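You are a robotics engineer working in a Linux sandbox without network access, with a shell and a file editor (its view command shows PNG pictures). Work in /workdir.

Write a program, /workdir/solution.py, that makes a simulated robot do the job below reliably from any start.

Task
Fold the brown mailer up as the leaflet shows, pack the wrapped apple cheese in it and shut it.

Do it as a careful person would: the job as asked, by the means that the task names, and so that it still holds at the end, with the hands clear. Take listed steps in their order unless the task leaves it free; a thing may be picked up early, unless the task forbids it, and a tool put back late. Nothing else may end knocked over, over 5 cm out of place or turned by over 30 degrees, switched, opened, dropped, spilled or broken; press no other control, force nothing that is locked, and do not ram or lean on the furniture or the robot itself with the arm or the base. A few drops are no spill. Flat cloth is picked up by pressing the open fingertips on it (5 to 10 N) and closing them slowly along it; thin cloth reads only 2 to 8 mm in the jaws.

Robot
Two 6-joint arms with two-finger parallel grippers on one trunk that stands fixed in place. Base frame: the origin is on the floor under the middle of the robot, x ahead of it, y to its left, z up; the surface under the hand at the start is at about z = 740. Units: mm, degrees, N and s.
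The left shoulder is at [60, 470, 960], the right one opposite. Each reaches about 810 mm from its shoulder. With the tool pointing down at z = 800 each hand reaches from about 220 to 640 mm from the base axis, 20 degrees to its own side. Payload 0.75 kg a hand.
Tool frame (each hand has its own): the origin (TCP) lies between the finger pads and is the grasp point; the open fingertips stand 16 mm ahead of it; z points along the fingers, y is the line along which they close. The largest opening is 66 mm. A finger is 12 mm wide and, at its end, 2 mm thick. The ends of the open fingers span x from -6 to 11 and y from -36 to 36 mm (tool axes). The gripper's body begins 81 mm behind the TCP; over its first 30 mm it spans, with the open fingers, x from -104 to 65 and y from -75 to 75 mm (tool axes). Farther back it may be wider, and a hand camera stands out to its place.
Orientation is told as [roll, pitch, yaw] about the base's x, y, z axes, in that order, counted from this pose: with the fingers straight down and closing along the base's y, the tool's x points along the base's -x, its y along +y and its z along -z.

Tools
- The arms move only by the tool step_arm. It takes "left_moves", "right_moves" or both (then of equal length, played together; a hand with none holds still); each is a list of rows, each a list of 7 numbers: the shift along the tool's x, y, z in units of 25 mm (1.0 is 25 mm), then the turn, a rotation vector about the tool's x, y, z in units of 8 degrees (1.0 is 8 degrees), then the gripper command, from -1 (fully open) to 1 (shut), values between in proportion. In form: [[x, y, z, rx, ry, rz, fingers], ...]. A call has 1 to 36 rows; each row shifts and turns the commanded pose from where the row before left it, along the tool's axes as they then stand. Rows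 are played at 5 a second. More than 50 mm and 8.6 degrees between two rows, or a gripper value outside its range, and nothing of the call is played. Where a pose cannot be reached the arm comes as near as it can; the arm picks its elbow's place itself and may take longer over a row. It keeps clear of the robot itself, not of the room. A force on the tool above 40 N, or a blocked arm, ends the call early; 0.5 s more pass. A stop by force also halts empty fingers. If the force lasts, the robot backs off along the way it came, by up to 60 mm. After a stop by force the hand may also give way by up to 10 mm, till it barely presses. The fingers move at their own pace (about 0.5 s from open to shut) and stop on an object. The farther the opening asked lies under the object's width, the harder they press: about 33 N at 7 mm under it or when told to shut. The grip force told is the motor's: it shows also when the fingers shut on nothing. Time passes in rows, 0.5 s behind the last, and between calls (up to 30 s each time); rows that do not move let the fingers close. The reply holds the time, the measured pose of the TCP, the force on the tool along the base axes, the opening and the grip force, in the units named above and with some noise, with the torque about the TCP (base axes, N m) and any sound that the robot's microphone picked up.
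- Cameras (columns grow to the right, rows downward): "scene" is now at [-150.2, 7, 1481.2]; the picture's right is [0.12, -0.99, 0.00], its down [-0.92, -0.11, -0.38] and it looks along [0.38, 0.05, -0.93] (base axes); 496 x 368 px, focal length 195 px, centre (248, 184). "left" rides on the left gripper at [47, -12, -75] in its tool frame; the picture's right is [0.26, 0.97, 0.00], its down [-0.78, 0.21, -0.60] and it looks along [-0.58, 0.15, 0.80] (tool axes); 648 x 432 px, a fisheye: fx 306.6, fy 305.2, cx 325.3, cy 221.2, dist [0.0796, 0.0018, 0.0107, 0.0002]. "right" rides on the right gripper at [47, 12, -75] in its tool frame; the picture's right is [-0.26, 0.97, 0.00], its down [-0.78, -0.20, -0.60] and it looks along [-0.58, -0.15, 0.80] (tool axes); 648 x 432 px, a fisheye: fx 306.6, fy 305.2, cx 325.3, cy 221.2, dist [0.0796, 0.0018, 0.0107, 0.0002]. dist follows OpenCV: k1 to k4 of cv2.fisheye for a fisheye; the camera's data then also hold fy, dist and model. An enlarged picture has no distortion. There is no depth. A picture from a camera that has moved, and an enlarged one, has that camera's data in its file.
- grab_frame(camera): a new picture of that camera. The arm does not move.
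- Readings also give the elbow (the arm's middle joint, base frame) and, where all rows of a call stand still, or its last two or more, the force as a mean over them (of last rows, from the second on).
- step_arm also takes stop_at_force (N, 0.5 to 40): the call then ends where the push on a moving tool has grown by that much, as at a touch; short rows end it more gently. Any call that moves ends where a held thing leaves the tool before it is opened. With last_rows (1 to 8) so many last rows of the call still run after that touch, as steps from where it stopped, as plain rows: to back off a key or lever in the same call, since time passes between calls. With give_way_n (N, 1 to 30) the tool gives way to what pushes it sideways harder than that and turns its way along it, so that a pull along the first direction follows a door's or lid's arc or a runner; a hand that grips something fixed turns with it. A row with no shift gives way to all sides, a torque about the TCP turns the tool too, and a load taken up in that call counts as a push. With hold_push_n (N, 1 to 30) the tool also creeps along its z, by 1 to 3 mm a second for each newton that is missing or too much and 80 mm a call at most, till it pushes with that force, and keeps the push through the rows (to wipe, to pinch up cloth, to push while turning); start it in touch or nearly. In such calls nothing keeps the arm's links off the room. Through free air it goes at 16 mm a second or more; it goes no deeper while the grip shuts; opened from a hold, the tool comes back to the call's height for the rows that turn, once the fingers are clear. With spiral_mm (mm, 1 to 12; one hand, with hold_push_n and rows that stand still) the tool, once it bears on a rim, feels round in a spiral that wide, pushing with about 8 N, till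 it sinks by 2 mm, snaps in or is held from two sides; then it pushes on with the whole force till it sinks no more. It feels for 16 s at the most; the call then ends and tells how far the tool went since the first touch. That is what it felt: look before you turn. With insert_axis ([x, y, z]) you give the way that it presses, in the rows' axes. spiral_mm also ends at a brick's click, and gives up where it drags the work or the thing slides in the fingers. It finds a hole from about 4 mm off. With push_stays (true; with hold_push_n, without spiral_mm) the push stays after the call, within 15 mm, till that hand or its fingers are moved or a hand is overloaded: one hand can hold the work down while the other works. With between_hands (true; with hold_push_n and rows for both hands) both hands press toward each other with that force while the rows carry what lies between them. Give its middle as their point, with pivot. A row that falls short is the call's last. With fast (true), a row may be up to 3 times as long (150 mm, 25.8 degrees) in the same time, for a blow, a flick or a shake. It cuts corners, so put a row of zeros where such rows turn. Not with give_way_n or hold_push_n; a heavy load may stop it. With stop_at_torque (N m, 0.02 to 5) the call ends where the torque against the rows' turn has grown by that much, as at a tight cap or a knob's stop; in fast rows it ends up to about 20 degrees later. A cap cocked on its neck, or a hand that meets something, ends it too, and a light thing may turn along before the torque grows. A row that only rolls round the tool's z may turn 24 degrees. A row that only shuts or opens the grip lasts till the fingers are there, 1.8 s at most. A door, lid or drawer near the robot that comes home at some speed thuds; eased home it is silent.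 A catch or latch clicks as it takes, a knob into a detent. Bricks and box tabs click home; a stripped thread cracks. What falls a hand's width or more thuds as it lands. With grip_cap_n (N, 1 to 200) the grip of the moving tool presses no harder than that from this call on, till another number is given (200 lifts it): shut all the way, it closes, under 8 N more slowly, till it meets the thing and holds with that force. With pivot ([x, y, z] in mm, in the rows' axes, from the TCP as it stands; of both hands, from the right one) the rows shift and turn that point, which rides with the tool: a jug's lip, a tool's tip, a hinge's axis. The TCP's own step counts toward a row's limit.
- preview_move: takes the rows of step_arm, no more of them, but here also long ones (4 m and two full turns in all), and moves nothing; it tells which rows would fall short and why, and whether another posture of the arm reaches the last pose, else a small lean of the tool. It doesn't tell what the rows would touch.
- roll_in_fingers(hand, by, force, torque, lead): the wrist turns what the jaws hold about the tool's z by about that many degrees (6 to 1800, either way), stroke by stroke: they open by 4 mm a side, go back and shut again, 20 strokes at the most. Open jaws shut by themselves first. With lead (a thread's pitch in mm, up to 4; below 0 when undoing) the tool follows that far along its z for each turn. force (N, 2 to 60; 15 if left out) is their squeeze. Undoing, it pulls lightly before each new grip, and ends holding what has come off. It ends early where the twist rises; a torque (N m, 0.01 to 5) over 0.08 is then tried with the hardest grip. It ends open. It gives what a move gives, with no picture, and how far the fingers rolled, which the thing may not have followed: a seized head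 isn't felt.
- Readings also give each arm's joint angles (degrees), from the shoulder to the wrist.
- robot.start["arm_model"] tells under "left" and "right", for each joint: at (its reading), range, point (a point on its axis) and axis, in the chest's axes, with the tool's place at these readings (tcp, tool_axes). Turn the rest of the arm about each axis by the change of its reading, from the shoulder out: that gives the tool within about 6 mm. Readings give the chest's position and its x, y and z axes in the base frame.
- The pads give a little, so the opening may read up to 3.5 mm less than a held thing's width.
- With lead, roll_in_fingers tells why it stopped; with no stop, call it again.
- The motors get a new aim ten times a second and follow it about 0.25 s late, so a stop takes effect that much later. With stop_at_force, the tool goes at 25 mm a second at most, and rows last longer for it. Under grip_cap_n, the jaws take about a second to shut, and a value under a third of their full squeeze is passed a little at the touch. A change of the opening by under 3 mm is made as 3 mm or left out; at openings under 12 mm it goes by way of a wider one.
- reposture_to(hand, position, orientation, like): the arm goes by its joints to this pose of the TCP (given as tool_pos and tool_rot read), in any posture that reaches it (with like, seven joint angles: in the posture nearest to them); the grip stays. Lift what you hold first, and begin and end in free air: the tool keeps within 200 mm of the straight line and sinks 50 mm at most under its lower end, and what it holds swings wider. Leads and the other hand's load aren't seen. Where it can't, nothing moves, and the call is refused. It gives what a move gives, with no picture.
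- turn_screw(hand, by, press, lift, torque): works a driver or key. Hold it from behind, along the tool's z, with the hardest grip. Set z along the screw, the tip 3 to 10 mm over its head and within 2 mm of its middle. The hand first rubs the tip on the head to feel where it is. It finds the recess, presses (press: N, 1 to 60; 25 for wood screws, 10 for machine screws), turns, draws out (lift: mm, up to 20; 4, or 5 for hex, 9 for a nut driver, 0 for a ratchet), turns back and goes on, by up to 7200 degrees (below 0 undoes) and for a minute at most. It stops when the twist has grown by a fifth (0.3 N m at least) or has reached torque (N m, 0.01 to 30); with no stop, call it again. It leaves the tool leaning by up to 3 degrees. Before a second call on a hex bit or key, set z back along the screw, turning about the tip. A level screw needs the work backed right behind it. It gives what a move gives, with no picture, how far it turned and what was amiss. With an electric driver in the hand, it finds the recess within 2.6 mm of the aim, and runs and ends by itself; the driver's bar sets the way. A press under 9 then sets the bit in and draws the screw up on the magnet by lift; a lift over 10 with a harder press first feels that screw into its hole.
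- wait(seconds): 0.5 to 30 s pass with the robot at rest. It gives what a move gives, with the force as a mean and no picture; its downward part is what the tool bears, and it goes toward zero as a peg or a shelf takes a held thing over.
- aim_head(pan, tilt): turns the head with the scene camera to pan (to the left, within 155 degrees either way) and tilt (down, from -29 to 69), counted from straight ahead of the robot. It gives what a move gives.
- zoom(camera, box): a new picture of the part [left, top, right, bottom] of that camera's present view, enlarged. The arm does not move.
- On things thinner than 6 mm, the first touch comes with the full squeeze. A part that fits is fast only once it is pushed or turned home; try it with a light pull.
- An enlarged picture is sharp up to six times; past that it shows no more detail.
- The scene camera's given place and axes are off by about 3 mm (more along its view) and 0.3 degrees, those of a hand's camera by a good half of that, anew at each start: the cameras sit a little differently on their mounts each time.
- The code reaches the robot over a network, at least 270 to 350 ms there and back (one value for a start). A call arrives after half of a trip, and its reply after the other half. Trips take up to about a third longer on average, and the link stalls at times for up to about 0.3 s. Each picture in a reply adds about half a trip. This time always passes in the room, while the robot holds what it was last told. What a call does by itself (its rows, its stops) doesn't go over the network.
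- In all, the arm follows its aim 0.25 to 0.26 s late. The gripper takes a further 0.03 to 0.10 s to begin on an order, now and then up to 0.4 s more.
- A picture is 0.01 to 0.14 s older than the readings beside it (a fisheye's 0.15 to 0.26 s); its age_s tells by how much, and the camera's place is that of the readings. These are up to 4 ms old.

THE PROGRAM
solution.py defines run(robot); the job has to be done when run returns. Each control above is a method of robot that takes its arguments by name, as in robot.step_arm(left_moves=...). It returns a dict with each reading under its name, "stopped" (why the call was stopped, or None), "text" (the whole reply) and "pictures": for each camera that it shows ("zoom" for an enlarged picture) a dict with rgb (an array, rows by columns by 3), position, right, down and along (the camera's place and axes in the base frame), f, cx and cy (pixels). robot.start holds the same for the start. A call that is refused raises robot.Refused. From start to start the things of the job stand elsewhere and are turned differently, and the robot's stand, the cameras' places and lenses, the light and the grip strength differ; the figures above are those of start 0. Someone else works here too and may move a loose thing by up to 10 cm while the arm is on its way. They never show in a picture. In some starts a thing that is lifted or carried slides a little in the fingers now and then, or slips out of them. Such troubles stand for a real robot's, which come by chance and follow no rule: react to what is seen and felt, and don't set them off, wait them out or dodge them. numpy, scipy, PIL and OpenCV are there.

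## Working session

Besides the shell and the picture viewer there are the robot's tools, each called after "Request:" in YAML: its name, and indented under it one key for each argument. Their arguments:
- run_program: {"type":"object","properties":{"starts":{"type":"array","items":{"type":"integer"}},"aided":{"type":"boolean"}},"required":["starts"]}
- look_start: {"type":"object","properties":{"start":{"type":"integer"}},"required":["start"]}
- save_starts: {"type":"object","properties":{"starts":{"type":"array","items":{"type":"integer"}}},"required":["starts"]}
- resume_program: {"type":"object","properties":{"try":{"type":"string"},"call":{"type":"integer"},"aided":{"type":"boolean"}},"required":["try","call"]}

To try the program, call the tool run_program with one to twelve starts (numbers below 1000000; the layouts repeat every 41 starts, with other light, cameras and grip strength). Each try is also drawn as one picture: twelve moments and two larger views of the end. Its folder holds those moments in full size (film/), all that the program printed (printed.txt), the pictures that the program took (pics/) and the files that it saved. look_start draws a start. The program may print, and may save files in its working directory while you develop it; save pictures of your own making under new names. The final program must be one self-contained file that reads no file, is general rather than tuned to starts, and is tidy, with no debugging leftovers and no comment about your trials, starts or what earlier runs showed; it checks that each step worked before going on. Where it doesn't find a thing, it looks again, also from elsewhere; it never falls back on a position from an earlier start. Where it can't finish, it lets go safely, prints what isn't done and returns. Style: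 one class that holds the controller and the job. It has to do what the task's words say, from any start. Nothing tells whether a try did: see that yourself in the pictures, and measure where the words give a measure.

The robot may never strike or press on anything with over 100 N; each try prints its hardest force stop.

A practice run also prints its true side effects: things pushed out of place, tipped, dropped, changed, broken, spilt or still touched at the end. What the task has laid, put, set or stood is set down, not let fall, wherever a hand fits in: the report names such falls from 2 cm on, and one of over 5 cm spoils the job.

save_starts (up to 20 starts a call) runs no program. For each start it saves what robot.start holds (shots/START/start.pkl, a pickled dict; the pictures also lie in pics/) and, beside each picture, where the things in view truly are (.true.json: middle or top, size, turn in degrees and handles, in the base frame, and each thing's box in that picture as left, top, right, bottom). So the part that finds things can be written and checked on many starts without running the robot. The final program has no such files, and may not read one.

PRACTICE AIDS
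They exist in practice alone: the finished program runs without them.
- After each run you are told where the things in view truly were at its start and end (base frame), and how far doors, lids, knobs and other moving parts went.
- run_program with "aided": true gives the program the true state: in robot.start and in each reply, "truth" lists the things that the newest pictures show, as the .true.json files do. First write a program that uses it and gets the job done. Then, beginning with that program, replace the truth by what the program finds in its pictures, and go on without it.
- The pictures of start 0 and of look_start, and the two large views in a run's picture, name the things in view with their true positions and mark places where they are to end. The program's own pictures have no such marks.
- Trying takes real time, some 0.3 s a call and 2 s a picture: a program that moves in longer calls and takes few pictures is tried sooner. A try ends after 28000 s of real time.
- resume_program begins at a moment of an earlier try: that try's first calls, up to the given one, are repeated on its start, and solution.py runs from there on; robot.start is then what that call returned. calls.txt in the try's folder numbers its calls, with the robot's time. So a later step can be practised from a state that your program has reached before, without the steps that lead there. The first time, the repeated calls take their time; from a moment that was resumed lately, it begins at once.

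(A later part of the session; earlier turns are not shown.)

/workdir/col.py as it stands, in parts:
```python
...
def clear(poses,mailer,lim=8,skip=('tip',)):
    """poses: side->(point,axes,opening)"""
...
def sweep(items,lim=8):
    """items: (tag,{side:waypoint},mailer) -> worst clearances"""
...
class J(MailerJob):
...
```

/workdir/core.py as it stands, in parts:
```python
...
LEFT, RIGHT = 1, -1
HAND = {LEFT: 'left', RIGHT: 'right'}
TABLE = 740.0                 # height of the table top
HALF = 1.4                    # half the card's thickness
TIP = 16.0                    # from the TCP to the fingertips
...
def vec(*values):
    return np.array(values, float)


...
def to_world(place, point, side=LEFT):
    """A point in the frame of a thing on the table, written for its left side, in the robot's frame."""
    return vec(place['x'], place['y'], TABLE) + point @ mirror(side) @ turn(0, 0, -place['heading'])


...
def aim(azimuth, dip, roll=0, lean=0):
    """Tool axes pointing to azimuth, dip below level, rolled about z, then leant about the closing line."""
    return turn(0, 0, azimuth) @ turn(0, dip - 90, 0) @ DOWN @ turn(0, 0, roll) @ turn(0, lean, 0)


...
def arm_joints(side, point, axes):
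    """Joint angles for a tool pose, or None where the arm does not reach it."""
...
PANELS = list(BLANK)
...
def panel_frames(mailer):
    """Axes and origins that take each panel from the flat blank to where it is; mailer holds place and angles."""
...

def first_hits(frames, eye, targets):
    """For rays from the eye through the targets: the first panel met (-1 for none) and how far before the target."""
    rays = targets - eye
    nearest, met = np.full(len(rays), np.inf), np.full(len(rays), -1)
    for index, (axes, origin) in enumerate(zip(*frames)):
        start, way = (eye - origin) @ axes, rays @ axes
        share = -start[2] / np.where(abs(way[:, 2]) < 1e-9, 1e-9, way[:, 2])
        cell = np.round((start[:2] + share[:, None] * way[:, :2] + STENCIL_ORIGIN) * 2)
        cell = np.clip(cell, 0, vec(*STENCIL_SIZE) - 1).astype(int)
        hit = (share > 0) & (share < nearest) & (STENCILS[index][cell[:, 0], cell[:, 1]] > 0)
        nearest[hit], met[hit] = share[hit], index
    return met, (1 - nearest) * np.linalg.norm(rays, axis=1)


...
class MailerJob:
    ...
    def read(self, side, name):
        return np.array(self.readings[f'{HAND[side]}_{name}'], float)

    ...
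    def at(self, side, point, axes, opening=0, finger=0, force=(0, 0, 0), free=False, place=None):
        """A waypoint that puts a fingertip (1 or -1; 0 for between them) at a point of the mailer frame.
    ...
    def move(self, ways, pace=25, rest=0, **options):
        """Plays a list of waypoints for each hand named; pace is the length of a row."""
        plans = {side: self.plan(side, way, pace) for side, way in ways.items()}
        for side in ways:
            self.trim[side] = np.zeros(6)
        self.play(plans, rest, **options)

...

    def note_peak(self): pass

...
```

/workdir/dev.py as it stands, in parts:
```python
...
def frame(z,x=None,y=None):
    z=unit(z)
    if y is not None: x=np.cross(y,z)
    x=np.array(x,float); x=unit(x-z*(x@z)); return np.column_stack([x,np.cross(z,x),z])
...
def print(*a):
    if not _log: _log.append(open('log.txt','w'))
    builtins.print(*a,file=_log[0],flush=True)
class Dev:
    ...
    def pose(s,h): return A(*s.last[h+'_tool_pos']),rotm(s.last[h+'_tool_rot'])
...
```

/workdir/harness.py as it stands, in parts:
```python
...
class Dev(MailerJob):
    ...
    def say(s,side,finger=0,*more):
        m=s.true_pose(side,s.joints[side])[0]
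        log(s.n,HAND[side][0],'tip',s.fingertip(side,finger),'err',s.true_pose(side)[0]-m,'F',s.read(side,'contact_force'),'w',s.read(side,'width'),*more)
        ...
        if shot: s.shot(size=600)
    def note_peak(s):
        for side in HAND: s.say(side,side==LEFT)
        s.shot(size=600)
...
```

```bash
cd /workdir && sed -n 250,610p core.py
```

```text
    return pixels, outward / (np.linalg.norm(outward, axis=1)[:, None] + 1e-9)


def find_rims(view, inside, pixels, outward, span):
    """Across each edge point: how far off the thing ends and the table begins, and whether it was found."""
    steps = np.arange(-span - 4, span + 4.1, 0.5)
    lines = pixels[:, None] + steps[None, :, None] * outward[:, None]
    thing, table, redness = sample(view[inside], lines), sample(view['table'], lines), sample(view['redness'], lines)
    strength = np.minimum(thing[:, :-16], table[:, 16:]) * (redness[:, 6:-10] - redness[:, 10:-6])
    best = (strength * np.exp(-0.5 * (steps[8:-8] / span) ** 2)).argmax(1)
    return steps[8:-8][best], strength[np.arange(len(best)), best] > 0.025


def fit_edges(pixels_of, measure, spread, spans, start=None):
    """Fits parameters, held near zero by their spread, so that modelled edges fall on the picture's edges.

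    Returns them, their information matrix, and how many edge points agree and were found.
    """
    values = np.zeros(len(spread)) if start is None else vec(*start)
    prior = np.diag(1 / np.square(spread))
    for span in spans:
        chosen, outward, offsets = measure(values, span)
        pixels = pixels_of(values)[chosen]
        slopes = np.stack([((pixels_of(values + 0.01 * unit)[chosen] - pixels) * outward).sum(1) / 0.01
                           for unit in np.eye(len(values))], 1)
        step, noise = np.zeros(len(values)), max(span / 5, 0.8)
        for _ in range(6):
            weights = 0.25 / (noise ** 2 + (offsets - slopes @ step) ** 2)
            information = slopes.T @ (slopes * weights[:, None]) + prior
            step = np.linalg.solve(information, slopes.T @ (weights * offsets) - prior @ values)
        values = values + step
    return values, information, int((abs(offsets - slopes @ step) < 1.5).sum()), len(offsets)


def fit_camera(view, mailer, about, spread, span):
    """The shift and turn of a camera that lay the mailer's outline on its picture."""
    frames = panel_frames(mailer)
    points, normals, tangents = panel_edges(frames, view['eye'])
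    free = first_hits(frames, view['eye'], points + 3 * normals)[0] < 0
    points, normals, tangents = points[free], normals[free], tangents[free]

    def pixels_of(change):
        return project(shifted(view, about, change), points)

    def measure(change, reach):
        pixels, outward = across(shifted(view, about, change), points, normals, tangents)
        offsets, found = find_rims(view, 'card', pixels, outward, reach)
        return found, outward[found], offsets[found]

    spans = [max(round(span * share), 4) for share in (1, 1, 0.8, 0.6, 0.4, 0.25, 0.15, 0.1, 0, 0)]
    return fit_edges(pixels_of, measure, spread, spans)


MAP_CELL = 4.0
MAP_X, MAP_Y = np.meshgrid(np.arange(-100, 1100, MAP_CELL), np.arange(-800, 900, MAP_CELL), indexing='ij')


def table_map(view, mask, height=0):
    """One of the view's masks as seen from straight above."""
    return sample(view[mask], project(view, np.stack([MAP_X, MAP_Y, np.full_like(MAP_X, TABLE + height)], -1)))


def match_shape(evidence, outlines, headings):
    """Where a flat shape with table all round it matches a map best, and how well (1 at best)."""
    reach, best = int((max(np.linalg.norm(outline, axis=1).max() for outline in outlines) + 25) / MAP_CELL), (None, -1)
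    for heading in headings:
        shape = np.zeros((2 * reach + 1,) * 2, np.uint8)
        for outline in outlines:
            corners = outline @ turn(0, 0, heading)[:2, :2].T / MAP_CELL + reach
            cv2.fillPoly(shape, [np.round(corners[:, ::-1]).astype('i4')], 1)
        border = cv2.dilate(shape, np.ones((11, 11), np.uint8)) - shape
        pattern = (shape / shape.sum() - border / border.sum()).astype('f4') / 2
        score = cv2.filter2D(evidence, -1, pattern, borderType=cv2.BORDER_CONSTANT)
        cell = np.unravel_index(score.argmax(), score.shape)
        if score[cell] > best[1]:
            best = {'x': MAP_X[cell], 'y': MAP_Y[cell], 'heading': float(heading)}, score[cell]
    return best


def match_blank(view):
    outlines = [vec(*panel[3]) for panel in BLANK.values()]
    return match_shape(table_map(view, 'card') - table_map(view, 'table'), outlines, range(-180, 180, 4))


CHEESE = vec(120, 55, 32)
CHEESE_ROUNDING = 0.6         # how far its rounded edges lie inside a sharp block's


def match_cheese(view, mailer):
    outline = vec((1, 1), (1, -1), (-1, -1), (-1, 1)) * (CHEESE[:2] + 8) / 2
    evidence = table_map(view, 'wrap', CHEESE[2] / 2) - table_map(view, 'table', CHEESE[2] / 2)
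    cells = np.stack([MAP_X.ravel(), MAP_Y.ravel(), np.full(MAP_X.size, TABLE + CHEESE[2] / 2)], 1)
    evidence[first_hits(panel_frames(mailer), view['eye'], cells)[0].reshape(MAP_X.shape) >= 0] = -0.5
    return match_shape(evidence, [outline], range(-90, 90, 5))


def fit_cheese(view, cheese, span):
    """Lays the outline of the cheese on its picture; also tells how many edge points agree."""
    eye, points, normals, tangents = from_world(cheese, view['eye']) - vec(0, 0, CHEESE[2] / 2), [], [], []
    for along in range(3):
        first, second = np.delete(np.eye(3), along, 0)
        for one, other in ((first, second), (first, -second), (-first, second), (-first, -second)):
            corner = (one + other) * CHEESE / 2
            if ((eye - corner) @ one > 0) != ((eye - corner) @ other > 0):
                for distance in np.arange(6 - CHEESE[along] / 2, CHEESE[along] / 2 - 5, 3):
                    points.append(corner - CHEESE_ROUNDING * (one + other) + np.eye(3)[along] * distance
                                  + vec(0, 0, CHEESE[2] / 2))
                    normals.append(one + other)
                    tangents.append(np.eye(3)[along])

    def placed(change):
        return {name: cheese[name] + step for name, step in zip(('x', 'y', 'heading'), change)}

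    def pixels_of(change):
        return project(view, to_world(placed(change), vec(*points)))

    def measure(change, reach):
        back = turn(0, 0, -placed(change)['heading'])
        pixels, outward = across(view, to_world(placed(change), vec(*points)), normals @ back, tangents @ back)
        offsets, found = find_rims(view, 'wrap', pixels, outward, reach)
        return found, outward[found], offsets[found]

    change, _, agree, _ = fit_edges(pixels_of, measure, vec(15, 15, 8), [span, span, span // 2, 6, 5])
    return placed(change), agree


# ---------------------------------------------------------------- the job

ROBOT = {'x': 0.0, 'y': 0.0, 'heading': 0.0}
FLAT_X, WORK_X = 345.0, 385.0  # how far ahead the base lies while the blank is flat, and later
STANDBY = (0, 270, 120), aim(-90, 60, -90)
CHEESE_GRIP = aim(0, 80)
CHEESE_HOLD = 7.0             # height of the fingertips on the cheese
GENTLE = 6.0                  # squeeze that leaves no dent


class Stopped(Exception):
    """A move was cut short."""


class MailerJob:
    """Controls the two arms and does the job with them."""

    def __init__(self, robot):
        self.robot = robot
        self.readings = robot.start
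        self.scene = make_view(robot.start['pictures']['scene'])
        self.scene_error = (np.zeros(3), np.zeros(6))
        self.mailer = self.cheese = None
        self.calibration = {side: np.zeros(12) for side in HAND}
        self.sightings = {side: [] for side in HAND}
        self.command = {}                                           # pose that each arm was last told
        self.joints = {}                                            # joint angles that each arm is meant to have
        self.sense = {side: np.zeros(6) for side in HAND}           # which way each joint last turned
        self.trim = {side: np.zeros(6) for side in HAND}
        self.load = {side: np.zeros(3) for side in HAND}
        self.opening = {side: OPEN for side in HAND}

    # ------------------------------------------------------------ readings

    def call(self, tool, **arguments):
        reply = getattr(self.robot, tool)(**arguments)
        if 'left_tool_pos' in reply:
            self.readings = reply
        return reply

    def read(self, side, name):
        return np.array(self.readings[f'{HAND[side]}_{name}'], float)

    def read_pose(self, side):
        return self.read(side, 'tool_pos'), Rotation.from_euler('xyz', self.read(side, 'tool_rot'), True).as_matrix() @ DOWN

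    def read_joints(self, side):
        return np.delete(self.read(side, 'joint angles'), 2)

    def true_pose(self, side, joints=None, calibration=None):
        joints = self.read_joints(side) if joints is None else joints
        calibration = self.calibration[side] if calibration is None else calibration
        point, axes = arm_chain(side, joints + calibration[:6])[:2]
        return point + calibration[6:9], axes

    def joints_for(self, side, point, axes):
        joints = arm_joints(side, point - self.calibration[side][6:9], axes)
        if joints is None:
            raise RuntimeError(f'the {HAND[side]} hand cannot reach {np.round(point)}')
        return joints - self.calibration[side][:6]

    # ------------------------------------------------------------ motion

    def at(self, side, point, axes, opening=0, finger=0, force=(0, 0, 0), free=False, place=None):
        """A waypoint that puts a fingertip (1 or -1; 0 for between them) at a point of the mailer frame.

        It is written for the left hand; force is what the tip is to exert; free ones are reached by the joints.
        """
        place = place or self.mailer
        frame = turn(0, 0, place['heading']) @ mirror(side)
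        tool = frame @ axes @ mirror(side)
        return {'point': to_world(place, point, side) - tool @ vec(0, side * finger * opening / 2, TIP), 'axes': tool,
                'opening': opening, 'force': frame @ force, 'free': free}

    def fingertip(self, side, finger=0, place=None):
        """Where a fingertip truly is, in the mailer frame as written for the left hand."""
        point, axes = self.true_pose(side)
        tip = point + axes @ vec(0, side * finger * self.read(side, 'width') / 2, TIP)
        return from_world(place or self.mailer, tip, side)

    def plan(self, side, way, pace):
        """Joint angles, opening and force for each row of a way."""
        joints, opening, force, steps = self.joints[side], self.opening[side], self.load[side], []
        for goal in way:
            point, axes = self.true_pose(side, joints)
            end = self.joints_for(side, goal['point'], goal['axes'])
            twist = turn_of(axes.T @ goal['axes'])
            count = 1 + int(max(np.linalg.norm(goal['point'] - point) / pace, np.linalg.norm(twist) / min(6.5, pace / 2),
                                np.linalg.norm(goal['force'] - force) / 5, goal['free'] * abs(end - joints).max() / 9))
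            for share in np.arange(1, count + 1) / count:
                between = joints + share * (end - joints) if goal['free'] else self.joints_for(
                    side, point + share * (goal['point'] - point), axes @ turn(*share * twist))
                steps.append((between, opening + share * (goal['opening'] - opening),
                              force + share * (goal['force'] - force)))
            joints, opening, force = end, goal['opening'], goal['force']
        return steps

    def rows_for(self, side, joints, opening, force):
        """The rows (mostly one) that take an arm's command on to these joint angles."""
        self.sense[side] = np.clip(self.sense[side] + (joints - self.joints[side]) / 0.15, -1, 1)
        lead = servo_lead(side, joints, self.sense[side], force) + self.trim[side]
        point, axes = arm_chain(side, joints + lead)[:2]
        last_point, last_axes = self.command[side]
        twist = turn_of(last_axes.T @ axes)
        count = 1 + int(max(np.linalg.norm(point - last_point) / 48, np.linalg.norm(twist) / 8.4))
        rows = [[*((last_axes @ turn(*twist * index / count)).T @ (point - last_point) / count / 25),
                 *(twist / count / 8), 1 - 2 * opening / OPEN] for index in range(count)]
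        self.command[side] = point, axes
        self.joints[side], self.opening[side], self.load[side] = joints, opening, force
        return rows

    def move(self, ways, pace=25, rest=0, **options):
        """Plays a list of waypoints for each hand named; pace is the length of a row."""
        plans = {side: self.plan(side, way, pace) for side, way in ways.items()}
        for side in ways:
            self.trim[side] = np.zeros(6)
        self.play(plans, rest, **options)

    def play(self, plans, rest=0, **options):
        rows = {side: [] for side in plans}
        for index in range(max(map(len, plans.values())) + rest):
            for side, steps in plans.items():
                rows[side] += self.rows_for(side, *steps[min(index, len(steps) - 1)])
            for side in rows:
                rows[side] += [[0] * 6 + rows[side][-1][6:]] * (max(map(len, rows.values())) - len(rows[side]))
        total = max(map(len, rows.values()))
        for first in range(0, total, 36):
            reply = self.call('step_arm', **options, **{
                HAND[side] + '_moves': np.clip(rows[side][first:first + 36], -9, [9] * 6 + [1]).tolist() for side in rows})
            if reply['stopped'] or 'out of reach' in reply['text']:
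                self.resume_from_readings()
                raise Stopped(reply['stopped'])

    def resume_from_readings(self):
        """After a stop the arms are told to stay where they are."""
        for side in HAND:
            self.command[side], self.joints[side] = self.read_pose(side), self.read_joints(side)
            self.load[side], self.trim[side] = np.zeros(3), np.zeros(6)

    def settle(self, *sides, within=1.5):
        """Trims the command of hands in free air until they stand where they are meant to."""
        for _ in range(3):
            plans = {}
            for side in sides:
                meant, found = self.true_pose(side, self.joints[side])[0], self.true_pose(side)[0]
                if np.linalg.norm(meant - found) > within:
                    miss = self.joints[side] - self.read_joints(side)
                    miss[3::2] = 0
                    self.sense[side] = np.where(abs(miss) > 0.15, np.sign(miss), self.sense[side])
                    self.trim[side] = self.trim[side] + 0.6 * miss
                    plans[side] = [(self.joints[side], self.opening[side], self.load[side])]
            if not plans:
                return
            self.play(plans)

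    def reposture(self, side, point, axes):
        """Takes a hand by its joints to a pose as read, which also makes its command known exactly."""
        joints = arm_joints(side, point, axes)
        self.call('reposture_to', hand=HAND[side], position=list(point), like=list(np.insert(joints, 2, 0)),
                  orientation=list(Rotation.from_matrix(axes @ DOWN).as_euler('xyz', True)))
        self.command[side], self.joints[side] = (point, axes), joints
        self.load[side], self.trim[side] = np.zeros(3), np.zeros(6)

    # ------------------------------------------------------------ looking

    def zoom(self, point, size):
        """An enlarged scene picture, size millimetres wide, round a point."""
        middle = project(self.scene, point)
        half = self.scene['focus'][0] * size / 2 / ((point - self.scene['eye']) @ self.scene['axes'][:, 2]) * vec(1, 0.742)
        limit = vec(*self.scene['light'].shape[::-1])
        middle = np.clip(middle, half, limit - half)
        reply = self.call('zoom', camera='scene', box=[int(value) for value in np.r_[middle - half, middle + half]])
        return shifted(make_view(reply['pictures']['zoom']), *self.scene_error)

    def survey(self):
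        """A new picture of the whole table."""
        self.scene = make_view(self.call('grab_frame', camera='scene')['pictures']['scene'])
        return shifted(self.scene, *self.scene_error)

    def find_blank(self, level=False):
        """Finds the flat blank; with level, it also serves to set the scene camera's height and tilt right."""
        self.mailer, score = match_blank(self.survey())
        view = self.zoom(to_world(self.mailer, (85, 0, 0)), 680)
        about = to_world(self.mailer, (0, 0, 0))
        spread = vec(12, 12, 6, 0.3, 0.3, 4) if level else vec(12, 12, 0.01, 0.001, 0.001, 4)
        change, _, agree, _ = fit_camera(view, self.mailer, about, spread, 14)
        self.mailer = {'x': about[0] - change[0], 'y': about[1] - change[1], 'heading': self.mailer['heading'] - change[5]}
        if level:
            self.scene_error = to_world(self.mailer, (0, 0, 0)), change * vec(0, 0, 1, 1, 1, 0)
        return score > 0.35 and agree > 80

    def find_cheese(self):
        rough, score = match_cheese(self.survey(), self.mailer)
        self.cheese, agree = fit_cheese(self.zoom(to_world(rough, (0, 0, 16)), 380), rough, 24)
        return score > 0.5 and agree > 40

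    def hand_view(self, side):
        """A hand's picture, with the camera placed as the calibration has it, and its mount on the tool."""
        view = make_view(self.call('grab_frame', camera=HAND[side])['pictures'][HAND[side]])
        point, axes = self.read_pose(side)
        mount = (view['eye'] - point) @ axes, axes.T @ view['axes']
        eye, axes = self.camera_pose(side, self.read_joints(side), mount, self.calibration[side])
        return {**view, 'eye': eye, 'axes': axes}, mount

    def camera_pose(self, side, joints, mount, calibration):
        point, axes = self.true_pose(side, joints, calibration)
        return point + axes @ (mount[0] + calibration[9:]), axes @ mount[1]

    def sight(self, side):
        """Finds from the blank in a hand's picture where that hand truly is, and refits the arm's calibration."""
        view, mount = self.hand_view(side)
        about, doubt = self.true_pose(side)[0], 1 / (1 + len(self.sightings[side]))
        change, information, agree, found = fit_camera(view, self.mailer, about, vec(10, 10, 10, 4, 4, 4), 12 + 45 * doubt)
        if agree < 60 or agree < 0.8 * found:
            return False
        seen = shifted(view, about, change)
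        spread = np.linalg.inv(information) + np.diag(vec(0.7, 0.7, 0.7, 0.15, 0.15, 0.15) ** 2)
        self.sightings[side].append((self.read_joints(side), mount, seen['eye'], seen['axes'], about - view['eye'],
                                     np.linalg.inv(np.linalg.cholesky(spread))))
        self.calibration[side] = least_squares(lambda values: self.sighting_errors(side, values), self.calibration[side],
                                               loss='soft_l1', f_scale=2).x
        return True

    def sighting_errors(self, side, calibration):
        errors = [calibration / CALIBRATION_SPREAD]
        for joints, mount, seen_eye, seen_axes, lever, weight in self.sightings[side]:
            eye, axes = self.camera_pose(side, joints, mount, calibration)
            rotation = axes @ seen_axes.T
            errors.append(weight @ np.r_[eye - seen_eye + rotation @ lever - lever, turn_of(rotation)])
        return np.concatenate(errors)

    # ------------------------------------------------------------ common moves

    def reaches(self, side, *way):
        return all(arm_joints(side, goal['point'] - self.calibration[side][6:9], goal['axes']) is not None for goal in way)
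```

```bash
cd /workdir && cat dry.py; ls runs | tail -12; cat runs/029_start39/log.txt | cut -c1-220; ls runs/029_start39 runs/029_start39/film
```

```text
"""offline dry run: ideal arms, no pictures"""
import harness,builtins,pickle,json,types,sys
from harness import *
harness._f.append(sys.stdout)
class Dry(Dev):
    def __init__(s,n=39):
        st=pickle.load(open(f'/workdir/shots/{n}/start.pkl','rb')); s.n=0; s.truth={}; s.path=[]; s.label=''
        MailerJob.__init__(s,types.SimpleNamespace(start=st)); s.readings=dict(st)
        th={}
        for c in('scene','left','right'): th.update({t['name']:t for t in json.load(open(f'/workdir/shots/{n}/pics/000_{c}.true.json'))['things']})
        P=lambda t:{'x':t['centre'][0],'y':t['centre'][1],'heading':t['yaw']+90}
        s.real=P(th['brown mailer']); s.realcheese=P(th['wrapped apple cheese']); s.mailer=dict(s.real); s.cheese=dict(s.realcheese)
        for side in HAND: s.joints[side]=s.read_joints(side); s.command[side]=s.read_pose(side)
    def call(s,tool,**a): s.n+=1; s.sync(); return {'stopped':None,'text':''}
    def sync(s):
        for side,h in HAND.items():
            p,R=arm_chain(side,s.joints[side])[:2]
            s.readings.update({h+'_tool_pos':p,h+'_tool_rot':Rotation.from_matrix(R@DOWN).as_euler('xyz',True),h+'_joint angles':np.insert(s.joints[side],2,0),h+'_width':s.opening[side]})
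    def reposture(s,side,p,R): super().reposture(side,p,R); s.sync()
    def play(s,plans,rest=0,**o):
        for i in range(max(map(len,plans.values()))):
            s.path.append((s.label,{side:(plans[side][min(i,len(plans[side])-1)][:2] if side in plans else (s.joints[side],s.opening[side])) for side in HAND},dict(s.mailer),dict(s.cheese)))
        return super().play(plans,rest,**o)
    def find_blank(s,level=False): s.mailer=dict(s.real); return True
    def find_cheese(s): s.cheese=dict(s.realcheese); return True
    def sight(s,side): s.sightings[side].append(0); return True
    def hand_view(s,side): return None,None
    def holds_cheese(s): s.realcheese=dict(s.waiting); return True
    def slide(s,points,stations): super().slide(points,stations); s.real={**s.real,**stations[-1]}; s.mailer=dict(s.real)
    def snap(s,name): pass
    def shot(s,*a,**k): pass
    def zoom(s,*a,**k): pass
    def say(s,*a): pass
core.fit_cheese=lambda v,p,span:(p,99)
if __name__=='__main__':
    for n in range(41):
        d=Dry(n); c=d.cheese
        d.choose_places=lambda:None; d.get_ready()
        d.bench={'x':float(np.clip(c['x']+350-325,290,WORK_X)),'y':0,'heading':0}; d.waiting={'x':590,'y':max(-330,c['y']-165),'heading':0}
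        try:
            for st in('clear_cheese','place_blank','calibrate'): getattr(d,st)()
            q=np.array([[p[1][s][0] for s in HAND] for p in d.path]); print(n,len(q),'q5min',q[:,:,4].min(0).round(),end=' | ')
        except RuntimeError as e: print('\n',n,st,e)
021_start39
021_start80
022_start2
022_start39
023_start2
023_start39
024_start39
025_start39
026_start39
027_start39
028_start39
029_start39
resumed at call 85 107.8 107.8
   ang 87 {} [332.0, 5.0, 742.0] 0.0 0
>> crease_inner_wall -1
91 r tip [ -1.9 170.3   1.9] err [ 0.8 -0.3 -0.1] F [ 3.7  1.7 16. ] w 65.7 [ -1.8 235.9  -0.7] 0.1
92 r tip [ -3.  171.8   1.9] err [-0.3  2.  -0.1] F [ 2.7  0.7 11.9] w 58.1 [ -3.1 229.8  -0.7] 8.6
93 r tip [ -2.9 171.4   2.3] err [0.  0.4 0.2] F [-6.4 -6.9 23.1] w 57.8 [ -3.1 228.8   9. ] 11.3
94 r tip [ -1.7 169.6   3.7] err [1.2 1.8 1.7] F [-4.9 -7.8 25.6] w 57.8 [ -2.  210.9  44.1] 10.4
   ang 95 {Rinner: 47} [332.0, 3.0, 742.0] 0.0 0
   ang 100 {Rinner: 18} [333.0, 4.0, 742.0] -1.0 0
== crease_inner_wall: call 101 t 139.2 329.2 0.2 -0.8
>> crease_inner_wall 1
108 l tip [  1.9 167.1   3.3] err [ 0.1 -0.7 -0.1] F [-3.6  3.9 19.8] w 65.7 [  2.2 232.7   1.2] 0.0
109 l tip [  2.1 167.1   3. ] err [ 0.3 -4.1 -0.5] F [-2.3  1.2 18.6] w 58.7 [  2.3 225.8   0.8] 8.3
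110 l tip [  2.5 167.3   3.2] err [0.4 0.1 0.3] F [-4.8  5.8 22.7] w 58.7 [  2.5 225.6  10.6] 11.1
111 l tip [  2.4 165.7   4.3] err [ 0.4 -1.4  1.1] F [-3.   5.8 22.6] w 58.1 [  2.6 207.1  45.1] 10.2
   ang 112 {Rinner: 18, Linner: 46} [334.0, 2.0, 742.0] -1.0 0
   ang 117 {Rinner: 18, Linner: 18} [334.0, 2.0, 742.0] -1.0 0
== crease_inner_wall: call 118 t 171.2 330.4 -1.0 -0.7
>> crease_back_wall
125 l tip [ 61.4 112.1   3.6] err [ 0.1  0.1 -0.4] F [-2.1  3.1 21.6] w 65.7 [127.1 112.    1.1] 0.1
125 r tip [ 57.6 116.    3.2] err [-0.3  0.3 -0.1] F [ 4.4  3.4 12.2] w 65.7 [123.3 115.6   1. ] 0.1
126 l tip [ 62.2 111.8   3.7] err [-1.4 -0.4 -0.4] F [-2.9  3.5 21.2] w 61.1 [123.2 111.6   1. ] 9.0
126 r tip [ 59.  115.8   4.2] err [-0.5  0.1  1. ] F [ 5.2  4.4 12.4] w 62.7 [121.6 115.8   2.3] 8.1
127 l tip [ 64.1 111.8   3.9] err [-11.4  -0.1  -1.8] F [-2.6  0.2 18. ] w 33.7 [ 97.6 111.6   7.4] 2.9
127 r tip [ 60.6 115.7   3.5] err [-10.4   0.5  -2.5] F [-5.2 -2.  14.6] w 37.6 [ 98.  115.5   7.5] 1.6
   ang 131 {Rinner: 18, Linner: 18} [332.0, 2.0, 742.0] 0.0 0
== crease_back_wall: call 132 t 201.4 328.5 -1.0 -0.5
>> crease [1]
139 l tip [ 60.1 117.6   3.1] err [-0.   0.3  0.5] F [ 7.1 -8.5  9.7] w 65.3 [125.4 117.7   1.4] 0.1
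140 l tip [ 59.2 117.9   3.3] err [-2.5  0.6  0.5] F [ 2.7 -3.7 13.3] w 62.0 [121.2 118.    1.3] 8.3
141 l tip [ 59.4 118.2   3.3] err [ 0.   0.7 -0.1] F [ 6.1 -6.1 11.9] w 61.7 [120.6 119.   10.7] 10.8
142 l tip [ 62.9 122.3   4.7] err [-12.6   4.1 -18.3] F [-0.4 -2.6  5.9] w 9.6 [ 69.3 122.1  11.9] 0.1
   ang 143 {Rinner: 18, back: 5, Lback ear: 2, Linner: 18} [338.0, 10.0, 745.0] 0.0 3
   ang 147 {Rinner: 18, back: 6, Lback ear: 2, Linner: 18} [347.0, 8.0, 742.0] 1.0 0
== crease: call 148 t 233.6 343.3 4.4 1.1
>> raise_back_wall
158 l tip [67.7 83.6 82.5] err [ 7.1  6.5 -1.7] F [ 9.5 -1.8 -9.3] w 66.0
158 r tip [-19.3  18.6   7.8] err [ 1.5 -0.1  0.4] F [-3.4 -6.6 23.7] w 48.8
   ang 159 {Rinner: 18, back: 92, Lback ear: 2, Linner: 18, Llid wing: 2} [349.0, 9.0, 741.0] 0.0 0
160 l tip [125.5  76.8  54.6] err [ 1.1  0.8 -1.4] F [-6.2  1.6  3.6] w 66.0
160 r tip [-19.3  18.6   7.8] err [ 1.5 -0.1  0.4] F [-4.  -3.8 23.3] w 48.8
   ang 161 {Rinner: 18, back: 47, Lback ear: 2, Linner: 18} [349.0, 9.0, 741.0] 0.0 0
   ang 166 {Rinner: 18, back: 44, Lback ear: 2, Linner: 18} [349.0, 9.0, 741.0] 0.0 0
== raise_back_wall: call 167 t 275.1 345.6 5.5 0.1
>> draw_forward
   ang 180 {Rinner: 18, back: 41, Lback ear: 2, Linner: 18} [387.0, 6.0, 742.0] 0.0 0
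== draw_forward: call 181 t 294.0 382.9 2.2 0.2
>> crease_front_wall
188 l tip [-63.2  68.2   3.5] err [-0.1 -0.3 -0.4] F [-5.2  5.4 22.3] w 65.3 [-128.5   68.2    0.9] 0.1
189 l tip [-62.9  68.1   3.5] err [ 3.3 -0.4 -0.4] F [-1.4  4.5 20.7] w 59.1 [-121.9   68.1    0.9] 8.4
190 l tip [-62.7  68.7   3.6] err [0.1 0.4 0. ] F [-5.9  5.8 21.4] w 59.1 [-121.4   68.7   10.6] 11.2
191 l tip [-60.9  69.2   4.9] err [1.9 1.  1.2] F [-6.5  7.3 23.5] w 58.7 [-102.6   69.3   46.1] 10.2
   ang 192 {Rinner: 18, back: 41, front: 47, Lback ear: 2, Linner: 18} [387.0, 5.0, 742.0] 0.0 0
   ang 197 {Rinner: 18, back: 41, front: 18, Lback ear: 2, Linner: 18} [387.0, 6.0, 742.0] 0.0 0
== crease_front_wall: call 198 t 328.9 382.5 2.1 0.1
>> overbend_front_wall
211 l tip [-37.1  64.9  32.2] err [-7.2 -5.2 -0.4] F [-8.2  3.1  5.7] w 65.7
211 r tip [39.9 -6.8  8.6] err [ 3.4 -0.4  0.1] F [-4.  -5.  23.5] w 20.5
   ang 212 {Rinner: 18, back: 41, front: 128, Lback ear: 2, Linner: 18} [390.0, 6.0, 741.0] -1.0 0
213 l tip [-85.5  71.7  41.5] err [-1.3  1.6 -2. ] F [ 1.8 -1.   3.5] w 66.0
213 r tip [39.5 -6.8  8.6] err [ 3.  -0.4  0.1] F [-4.  -5.6 24.3] w 20.5
   ang 214 {Rinner: 18, back: 41, front: 71, Lback ear: 2, Lfront ear: 9, Linner: 18} [390.0, 6.0, 741.0] -1.0 0
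   ang 219 {Rinner: 18, back: 41, front: 71, Lback ear: 2, Lfront ear: 9, Linner: 18} [390.0, 6.0, 742.0] -1.0 0
== overbend_front_wall: call 220 t 370.3 385.9 2.4 -0.8
>> overbend_back_wall
230 l tip [ 8.9 79.8 63.2] err [9.6 3.1 6.6] F [ 6.1 -1.4 -2.4] w 66.0
230 r tip [-17.3 150.1   8.4] err [ 0.5  1.3 -0.1] F [-4.5 -3.  24. ] w 56.4
   ang 231 {Rinner: 18, back: 42, front: 71, Lfront ear: 9, Linner: 18, Rback ear: -2, lid: -3, Llid wing: -5} [387.0, 8.0, 742.0] 1.0 0
232 l tip [79.6 75.9 81.5] err [-0.7 -0.2 -0.9] F [-5.7  2.3  3.9] w 66.0
232 r tip [-17.3 150.1   8.4] err [ 0.5  1.3 -0.1] F [-5.4 -3.7 24.4] w 56.4
   ang 233 {Rinner: 18, back: 78, front: 71, Lback ear: 2, Lfront ear: 9, Linner: 18} [387.0, 8.0, 742.0] 1.0 0
   ang 238 {Rinner: 18, back: 71, front: 71, Lback ear: 2, Lfront ear: 9, Linner: 18} [386.0, 8.0, 742.0] 1.0 0
== overbend_back_wall: call 239 t 410.5 382.3 4.4 0.7
runs/029_start39:
calls.txt
film
film.png
log.txt
look100.pkl
look117.pkl
look131.pkl
look147.pkl
look166.pkl
look180.pkl
look197.pkl
look219.pkl
look238.pkl
look87.pkl
pics
printed.txt
snap101.pkl
snap118.pkl
snap132.pkl
snap148.pkl
snap167.pkl
snap181.pkl
snap198.pkl
snap220.pkl
snap239.pkl
solution.py

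runs/029_start39/film:
00_106s.png
01_123s.png
02_138s.png
03_155s.png
04_175s.png
05_200s.png
06_238s.png
07_267s.png
08_298s.png
09_333s.png
10_374s.png
11_411s.png
```

View /workdir/runs/029_start39/film.png

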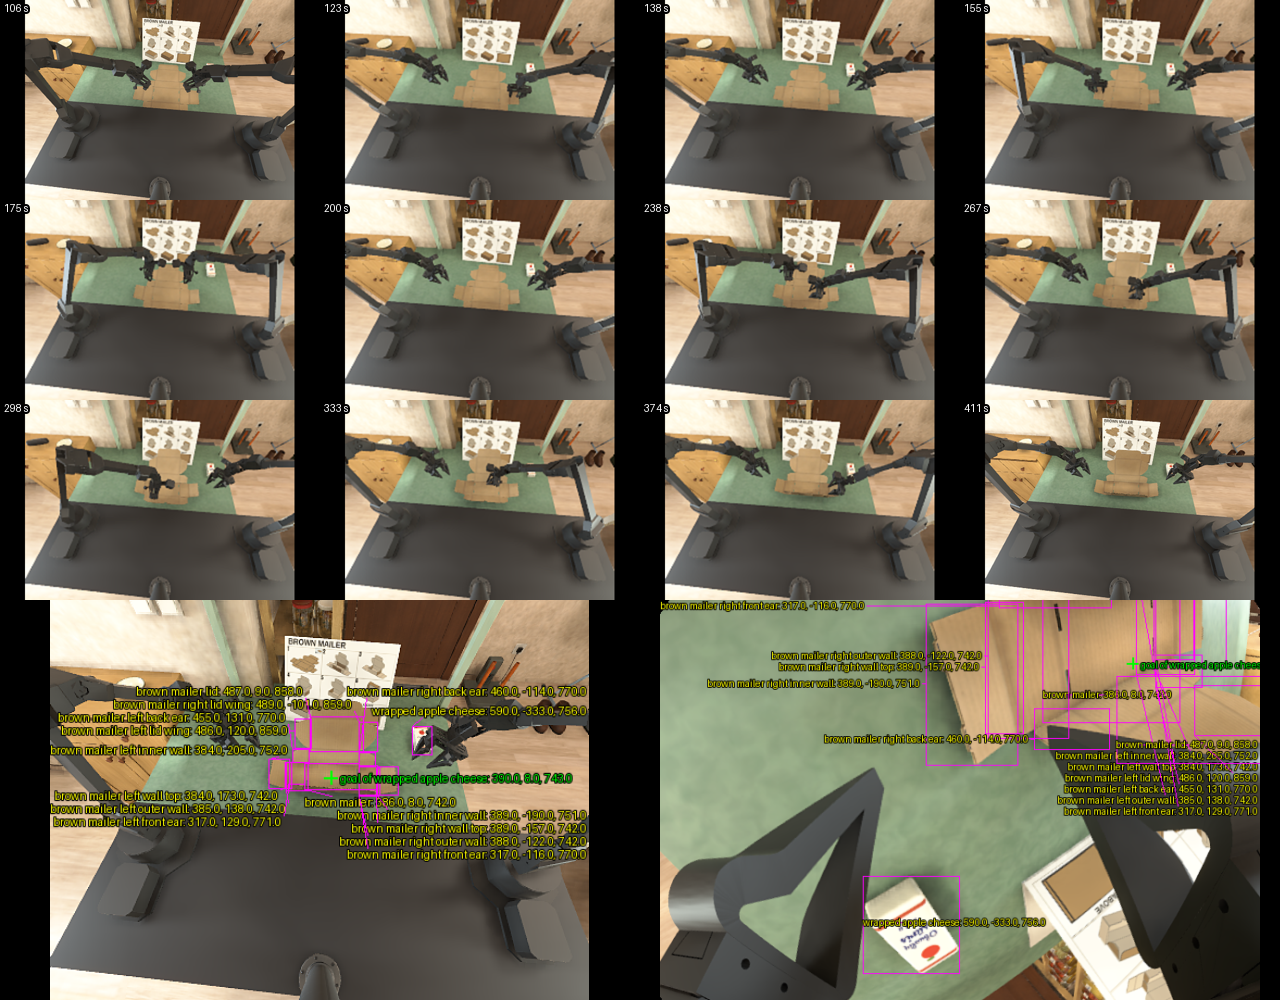

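```bash
cd /workdir && sed -n 606,650p core.py; ls pics | head -50
```

```text
    # ------------------------------------------------------------ common moves

    def reaches(self, side, *way):
        return all(arm_joints(side, goal['point'] - self.calibration[side][6:9], goal['axes']) is not None for goal in way)

    def rest_way(self, side):
        return [self.at(side, (280, 470, 200), aim(0, 90), OPEN, free=True, place=ROBOT)]

    def press(self, points, axes, force, opening=0, finger=0):
        """Sets fingertips down, each hand on its point of the card, and presses there; tells where they stand."""
        points = {side: vec(*point, 2 * HALF + 6.5 * abs(axes[2, 0])) for side, point in points.items()}
        self.move({side: [self.at(side, point + vec(0, 0, 5), axes, opening, finger)] for side, point in points.items()})
        self.settle(*points)
        self.move({side: [self.at(side, point, axes, opening, finger, (0, 0, -6))] for side, point in points.items()}, pace=4)
        points = {side: self.fingertip(side, finger) for side in points}
        self.move({side: [self.at(side, point, axes, opening, finger, (0, 0, -force))] for side, point in points.items()})
        return points

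    def squeeze(self, sides, opening, cap=200):
        self.play({side: [(self.joints[side], opening, self.load[side])] for side in sides}, rest=3, grip_cap_n=cap)

    def lift(self, *sides, height=40):
        """Takes hands straight up."""
        poses = {side: self.true_pose(side) for side in sides}
        self.move({side: [{'point': point + vec(0, 0, rise), 'axes': axes, 'opening': self.opening[side],
                           'force': np.zeros(3), 'free': False} for rise in (2, height)]
                   for side, (point, axes) in poses.items()})

    # ------------------------------------------------------------ making room

    def get_ready(self):
        """Takes both hands out of the view and finds the blank, the cheese and the places to work at."""
        for side in HAND:
            goal = self.rest_way(side)[0]
            self.reposture(side, goal['point'], goal['axes'])
        self.call('aim_head', pan=5, tilt=60)
        if not self.find_blank(level=True):
            raise RuntimeError('the blank was not found')
        if not self.find_cheese():
            raise RuntimeError('the cheese was not found')
        self.choose_places()

    def choose_places(self):
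        """Where on the free table the blank is to lie, and where the cheese is to wait."""
a.png
b.png
survey0.png
survey12.png
survey24.png
survey36.png
```

```bash
cd /workdir
python3 - <<'E'
import re
s=open('core.py').read()
s=s.replace("""        return {'point': to_world(place, point, side) - tool @ vec(0, side * finger * opening / 2, TIP), 'axes': tool,
                'opening': opening, 'force': frame @ force, 'free': free}
""","""        tip = to_world(place, point, side)
        return {'point': tip - tool @ vec(0, side * finger * opening / 2, TIP), 'tip': tip, 'axes': tool,
                'opening': opening, 'force': frame @ force, 'free': free}
""")
s=s.replace('''def first_hits(frames''','''def spot(panel, point, angles):
    """Where a point of the flat blank (its z counted from the card's middle) gets to in the mailer frame."""
    axes, origins = panel_frames({'x': 0, 'y': 0, 'heading': 0, **angles})
    return axes[PANELS.index(panel)] @ point + origins[PANELS.index(panel)] - vec(0, 0, TABLE)


def first_hits(frames''',1)
s+='''
    def swing(self, side, pose, first, peak, last, push):
        """Bends a panel: the hand follows pose(angle) up to the peak, pushing ever harder, and eases back."""
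        def stroke(start, end):
            way = []
            for angle in np.linspace(start, end, 2 + int(abs(end - start) / 8)):
                goal, ahead = pose(angle), pose(angle + 1)['tip']
                force = push * np.clip((angle - min(first, last) if end > start else angle - last) / (peak - last), 0, 1)
                way.append({**goal, 'force': force * (ahead - goal['tip']) / np.linalg.norm(ahead - goal['tip'])})
            return way

        self.move({side: stroke(first, peak)}, pace=12, rest=8)
        self.note_peak(side)
        self.move({side: stroke(peak, last)}, pace=16)

    def behind_ear(self, side, wall, angle, reach=42, gap=0):
        end = 1 if wall == 'back' else -1
        point = spot(f'left {wall} ear', (end * 80, 95 + reach, -HALF - 3 - gap),
                     {wall: np.interp(angle, (0, 60, 110), (88, 88, self.angle(wall))), f'left {wall} ear': angle})
        azimuth = np.interp(angle, (0, 60, 130), (-105, -98, -84) if wall == 'back' else (-80, -82, -90))
        return self.at(side, point, aim(azimuth, 43))

    def fold_ear(self, side, wall):
        first = self.angle(f'{wall} ear', side)
        self.move({side: [{**self.behind_ear(side, wall, first, 110, 16), 'free': True}]}, pace=40)
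        self.move({side: [self.behind_ear(side, wall, first, 42, 16)]})
        self.swing(side, lambda angle: self.behind_ear(side, wall, angle), first, 135, 60, 3)
        self.move({side: [self.at(side, (0, 190, 70), aim(-90, 50))]})
'''
s=s.replace("def note_peak(self): pass","def note_peak(self, side=LEFT): pass")
open('core.py','w').write(s)
h=open('harness.py').read()
h=h.replace("""    def note_peak(s):
        for side in HAND: s.say(side,side==LEFT)""","""    def note_peak(s,side=LEFT):
        s.say(side,1); s.say(-side)""")
open('harness.py','w').write(h)
E
cat > t5.py <<'E'
from col import *
j=J(385); j.mailer.update({'front':80,'back':80,'left inner':18,'right inner':18})
for hp,dip in (((-10,40,6),65),((-20,152,6),48),((-5,110,6),55)):
  h=j.at(RIGHT,hp,aim(-90,dip),50); print(hp)
  for wall in('back','front'):
    print(wall)
    sweep([(a,{LEFT:j.behind_ear(LEFT,wall,a),RIGHT:h},{**j.mailer,wall:np.interp(a,(0,60,110),(88,88,80)),'left back ear':70,f'left {wall} ear':a}) for a in range(0,136,15)],8)
E
python3 t5.py
```

```text
(-10, 40, 6)
back
   {'l': 'q5 33..56 q4 61..87 q6 -128..-124', 'r': 'q5 32..32 q4 32..32 q6 -68..-68'}
   l.fin+1/left back ear 4@0-135; l.fin-1/left back ear -1@0-75; l.d405/left wing -1@0-45; r.fin-1/front 4@0-135; r.fin-1/right front ear 4@0-135; r.rail/lid -1@0-90; r.rail/right wing -1@0-90; l.rail/left wing -0@90-135
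front
   {'l': 'q5 34..35 q4 94..122 q6 -159..-135', 'r': 'q5 32..32 q4 32..32 q6 -68..-68'}
   l.fin+1/left front ear -1@0-75; l.fin-1/left front ear 3@0-135; r.fin-1/front -1@0-135; r.fin-1/right front ear -1@0-135
(-20, 152, 6)
back
   {'l': 'q5 33..56 q4 61..87 q6 -128..-124', 'r': 'q5 36..36 q4 87..87 q6 -138..-138'}
   l.fin+1/left back ear 4@0-135; l.fin-1/left back ear -1@0-75; l.d405/left wing -1@0-45; r.fin-1/right inner 7@0-135; r.fin+1/right inner 7@0-135; l.rail/left wing -0@90-135
front
   {'l': 'q5 34..35 q4 94..122 q6 -159..-135', 'r': 'q5 36..36 q4 87..87 q6 -138..-138'}
   l.fin+1/left front ear -1@0-75; l.fin-1/left front ear 3@0-135; r.fin-1/right front ear 7@0-60; r.fin-1/right inner 7@0-135; r.fin+1/right inner 7@0-135
(-5, 110, 6)
back
   {'l': 'q5 33..56 q4 61..87 q6 -128..-124', 'r': 'q5 30..30 q4 67..67 q6 -112..-112'}
   l.fin+1/left back ear 4@0-135; l.fin-1/left back ear -1@0-75; l.d405/left wing -1@0-45; l.rail/left wing -0@90-135
front
   {'l': 'q5 34..35 q4 94..122 q6 -159..-135', 'r': 'q5 30..30 q4 67..67 q6 -112..-112'}
   l.fin+1/left front ear -1@0-75; l.fin-1/left front ear 3@0-135; r.fin-1/right front ear 6@0-60
```

```bash
cd /workdir && cat > t6.py <<'E'
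from col import *
import itertools
j=J(385); j.mailer.update({'front':80,'back':80,'left inner':18,'right inner':18})
def ev(a,az,dip,roll,w,f,r=44,h=78,wall='back'):
    m={**j.mailer,wall:np.interp(a,(0,60,110),(92,90,80)),f'left {wall} ear':a}
    if wall=='front': m['left back ear']=70
    p=spot(f'left {wall} ear',((1 if wall=='back' else -1)*h,95+r,-5),{k:v for k,v in m.items() if k not in('x','y','heading')})
    g=j.at(LEFT,p,aim(az,dip,roll),w,f); q=arm_joints(LEFT,g['point'],g['axes'])
    if q is None or q[4]<18: return -99,'ik'
    c=clear({LEFT:(g['point'],g['axes'],w)},m,40); c={k:v for k,v in c.items() if k[1]!=f'left {wall} ear'}
    k=min(c,key=c.get); return c[k],k
for a in(0,70,135):
    R=[]
    for az,dip,roll,(w,f) in itertools.product((-110,-95,-80,-65),(32,42,52),(30,0,-30,-60,-90),((0,0),(30,1),(30,-1))):
        v,k=ev(a,az,dip,roll,w,f); R.append((round(v),az,dip,roll,w,f,k))
    R.sort(key=lambda x:-x[0]); print(a); [print('  ',r) for r in R[:9]]
E
time python3 t6.py
```

```text
0
   (20, -110, 52, -30, 0, 0, ('l.fin-1', 'left wing'))
   (19, -110, 42, -30, 0, 0, ('l.fin+1', 'table'))
   (19, -110, 42, -30, 30, 1, ('l.fin+1', 'table'))
   (19, -110, 42, -90, 0, 0, ('l.rail', 'left wing'))
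   (18, -110, 42, 30, 0, 0, ('l.fin-1', 'left outer'))
   (18, -110, 42, -60, 0, 0, ('l.fin+1', 'left outer'))
   (18, -95, 42, -30, 30, 1, ('l.fin+1', 'left outer'))
   (17, -95, 42, 30, 0, 0, ('l.fin-1', 'left outer'))
   (17, -95, 42, -60, 0, 0, ('l.fin+1', 'left outer'))
70
   (19, -80, 52, 0, 30, 1, ('l.fin+1', 'left wing'))
   (16, -65, 42, -90, 30, 1, ('l.rail', 'left inner'))
   (15, -80, 42, -90, 30, 1, ('l.fin-1', 'left wing'))
   (14, -80, 52, 0, 0, 0, ('l.rail', 'left wing'))
   (14, -80, 52, -90, 0, 0, ('l.rail', 'left wing'))
   (14, -65, 42, -60, 30, 1, ('l.eye', 'left front ear'))
   (11, -80, 52, -90, 30, 1, ('l.fin-1', 'left wing'))
   (10, -65, 42, 0, 0, 0, ('l.eye', 'left inner'))
   (9, -110, 32, -60, 30, 1, ('l.d405', 'left wing'))
135
   (16, -65, 32, -90, 30, 1, ('l.rail', 'left inner'))
   (15, -65, 42, -90, 0, 0, ('l.d405', 'left wing'))
   (11, -65, 42, 0, 0, 0, ('l.rail', 'left front ear'))
   (9, -80, 32, 0, 0, 0, ('l.eye', 'left inner'))
   (8, -95, 32, -90, 30, 1, ('l.d405', 'left wing'))
   (8, -65, 42, 0, 30, 1, ('l.fin-1', 'left front ear'))
   (7, -95, 32, 0, 30, 1, ('l.rail', 'left wing'))
   (5, -80, 32, -30, 30, 1, ('l.d405', 'left wing'))
   (5, -65, 32, 0, 30, -1, ('l.fin+1', 'back'))
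real	0m9.763s
user	0m9.665s
sys	0m0.199s
```

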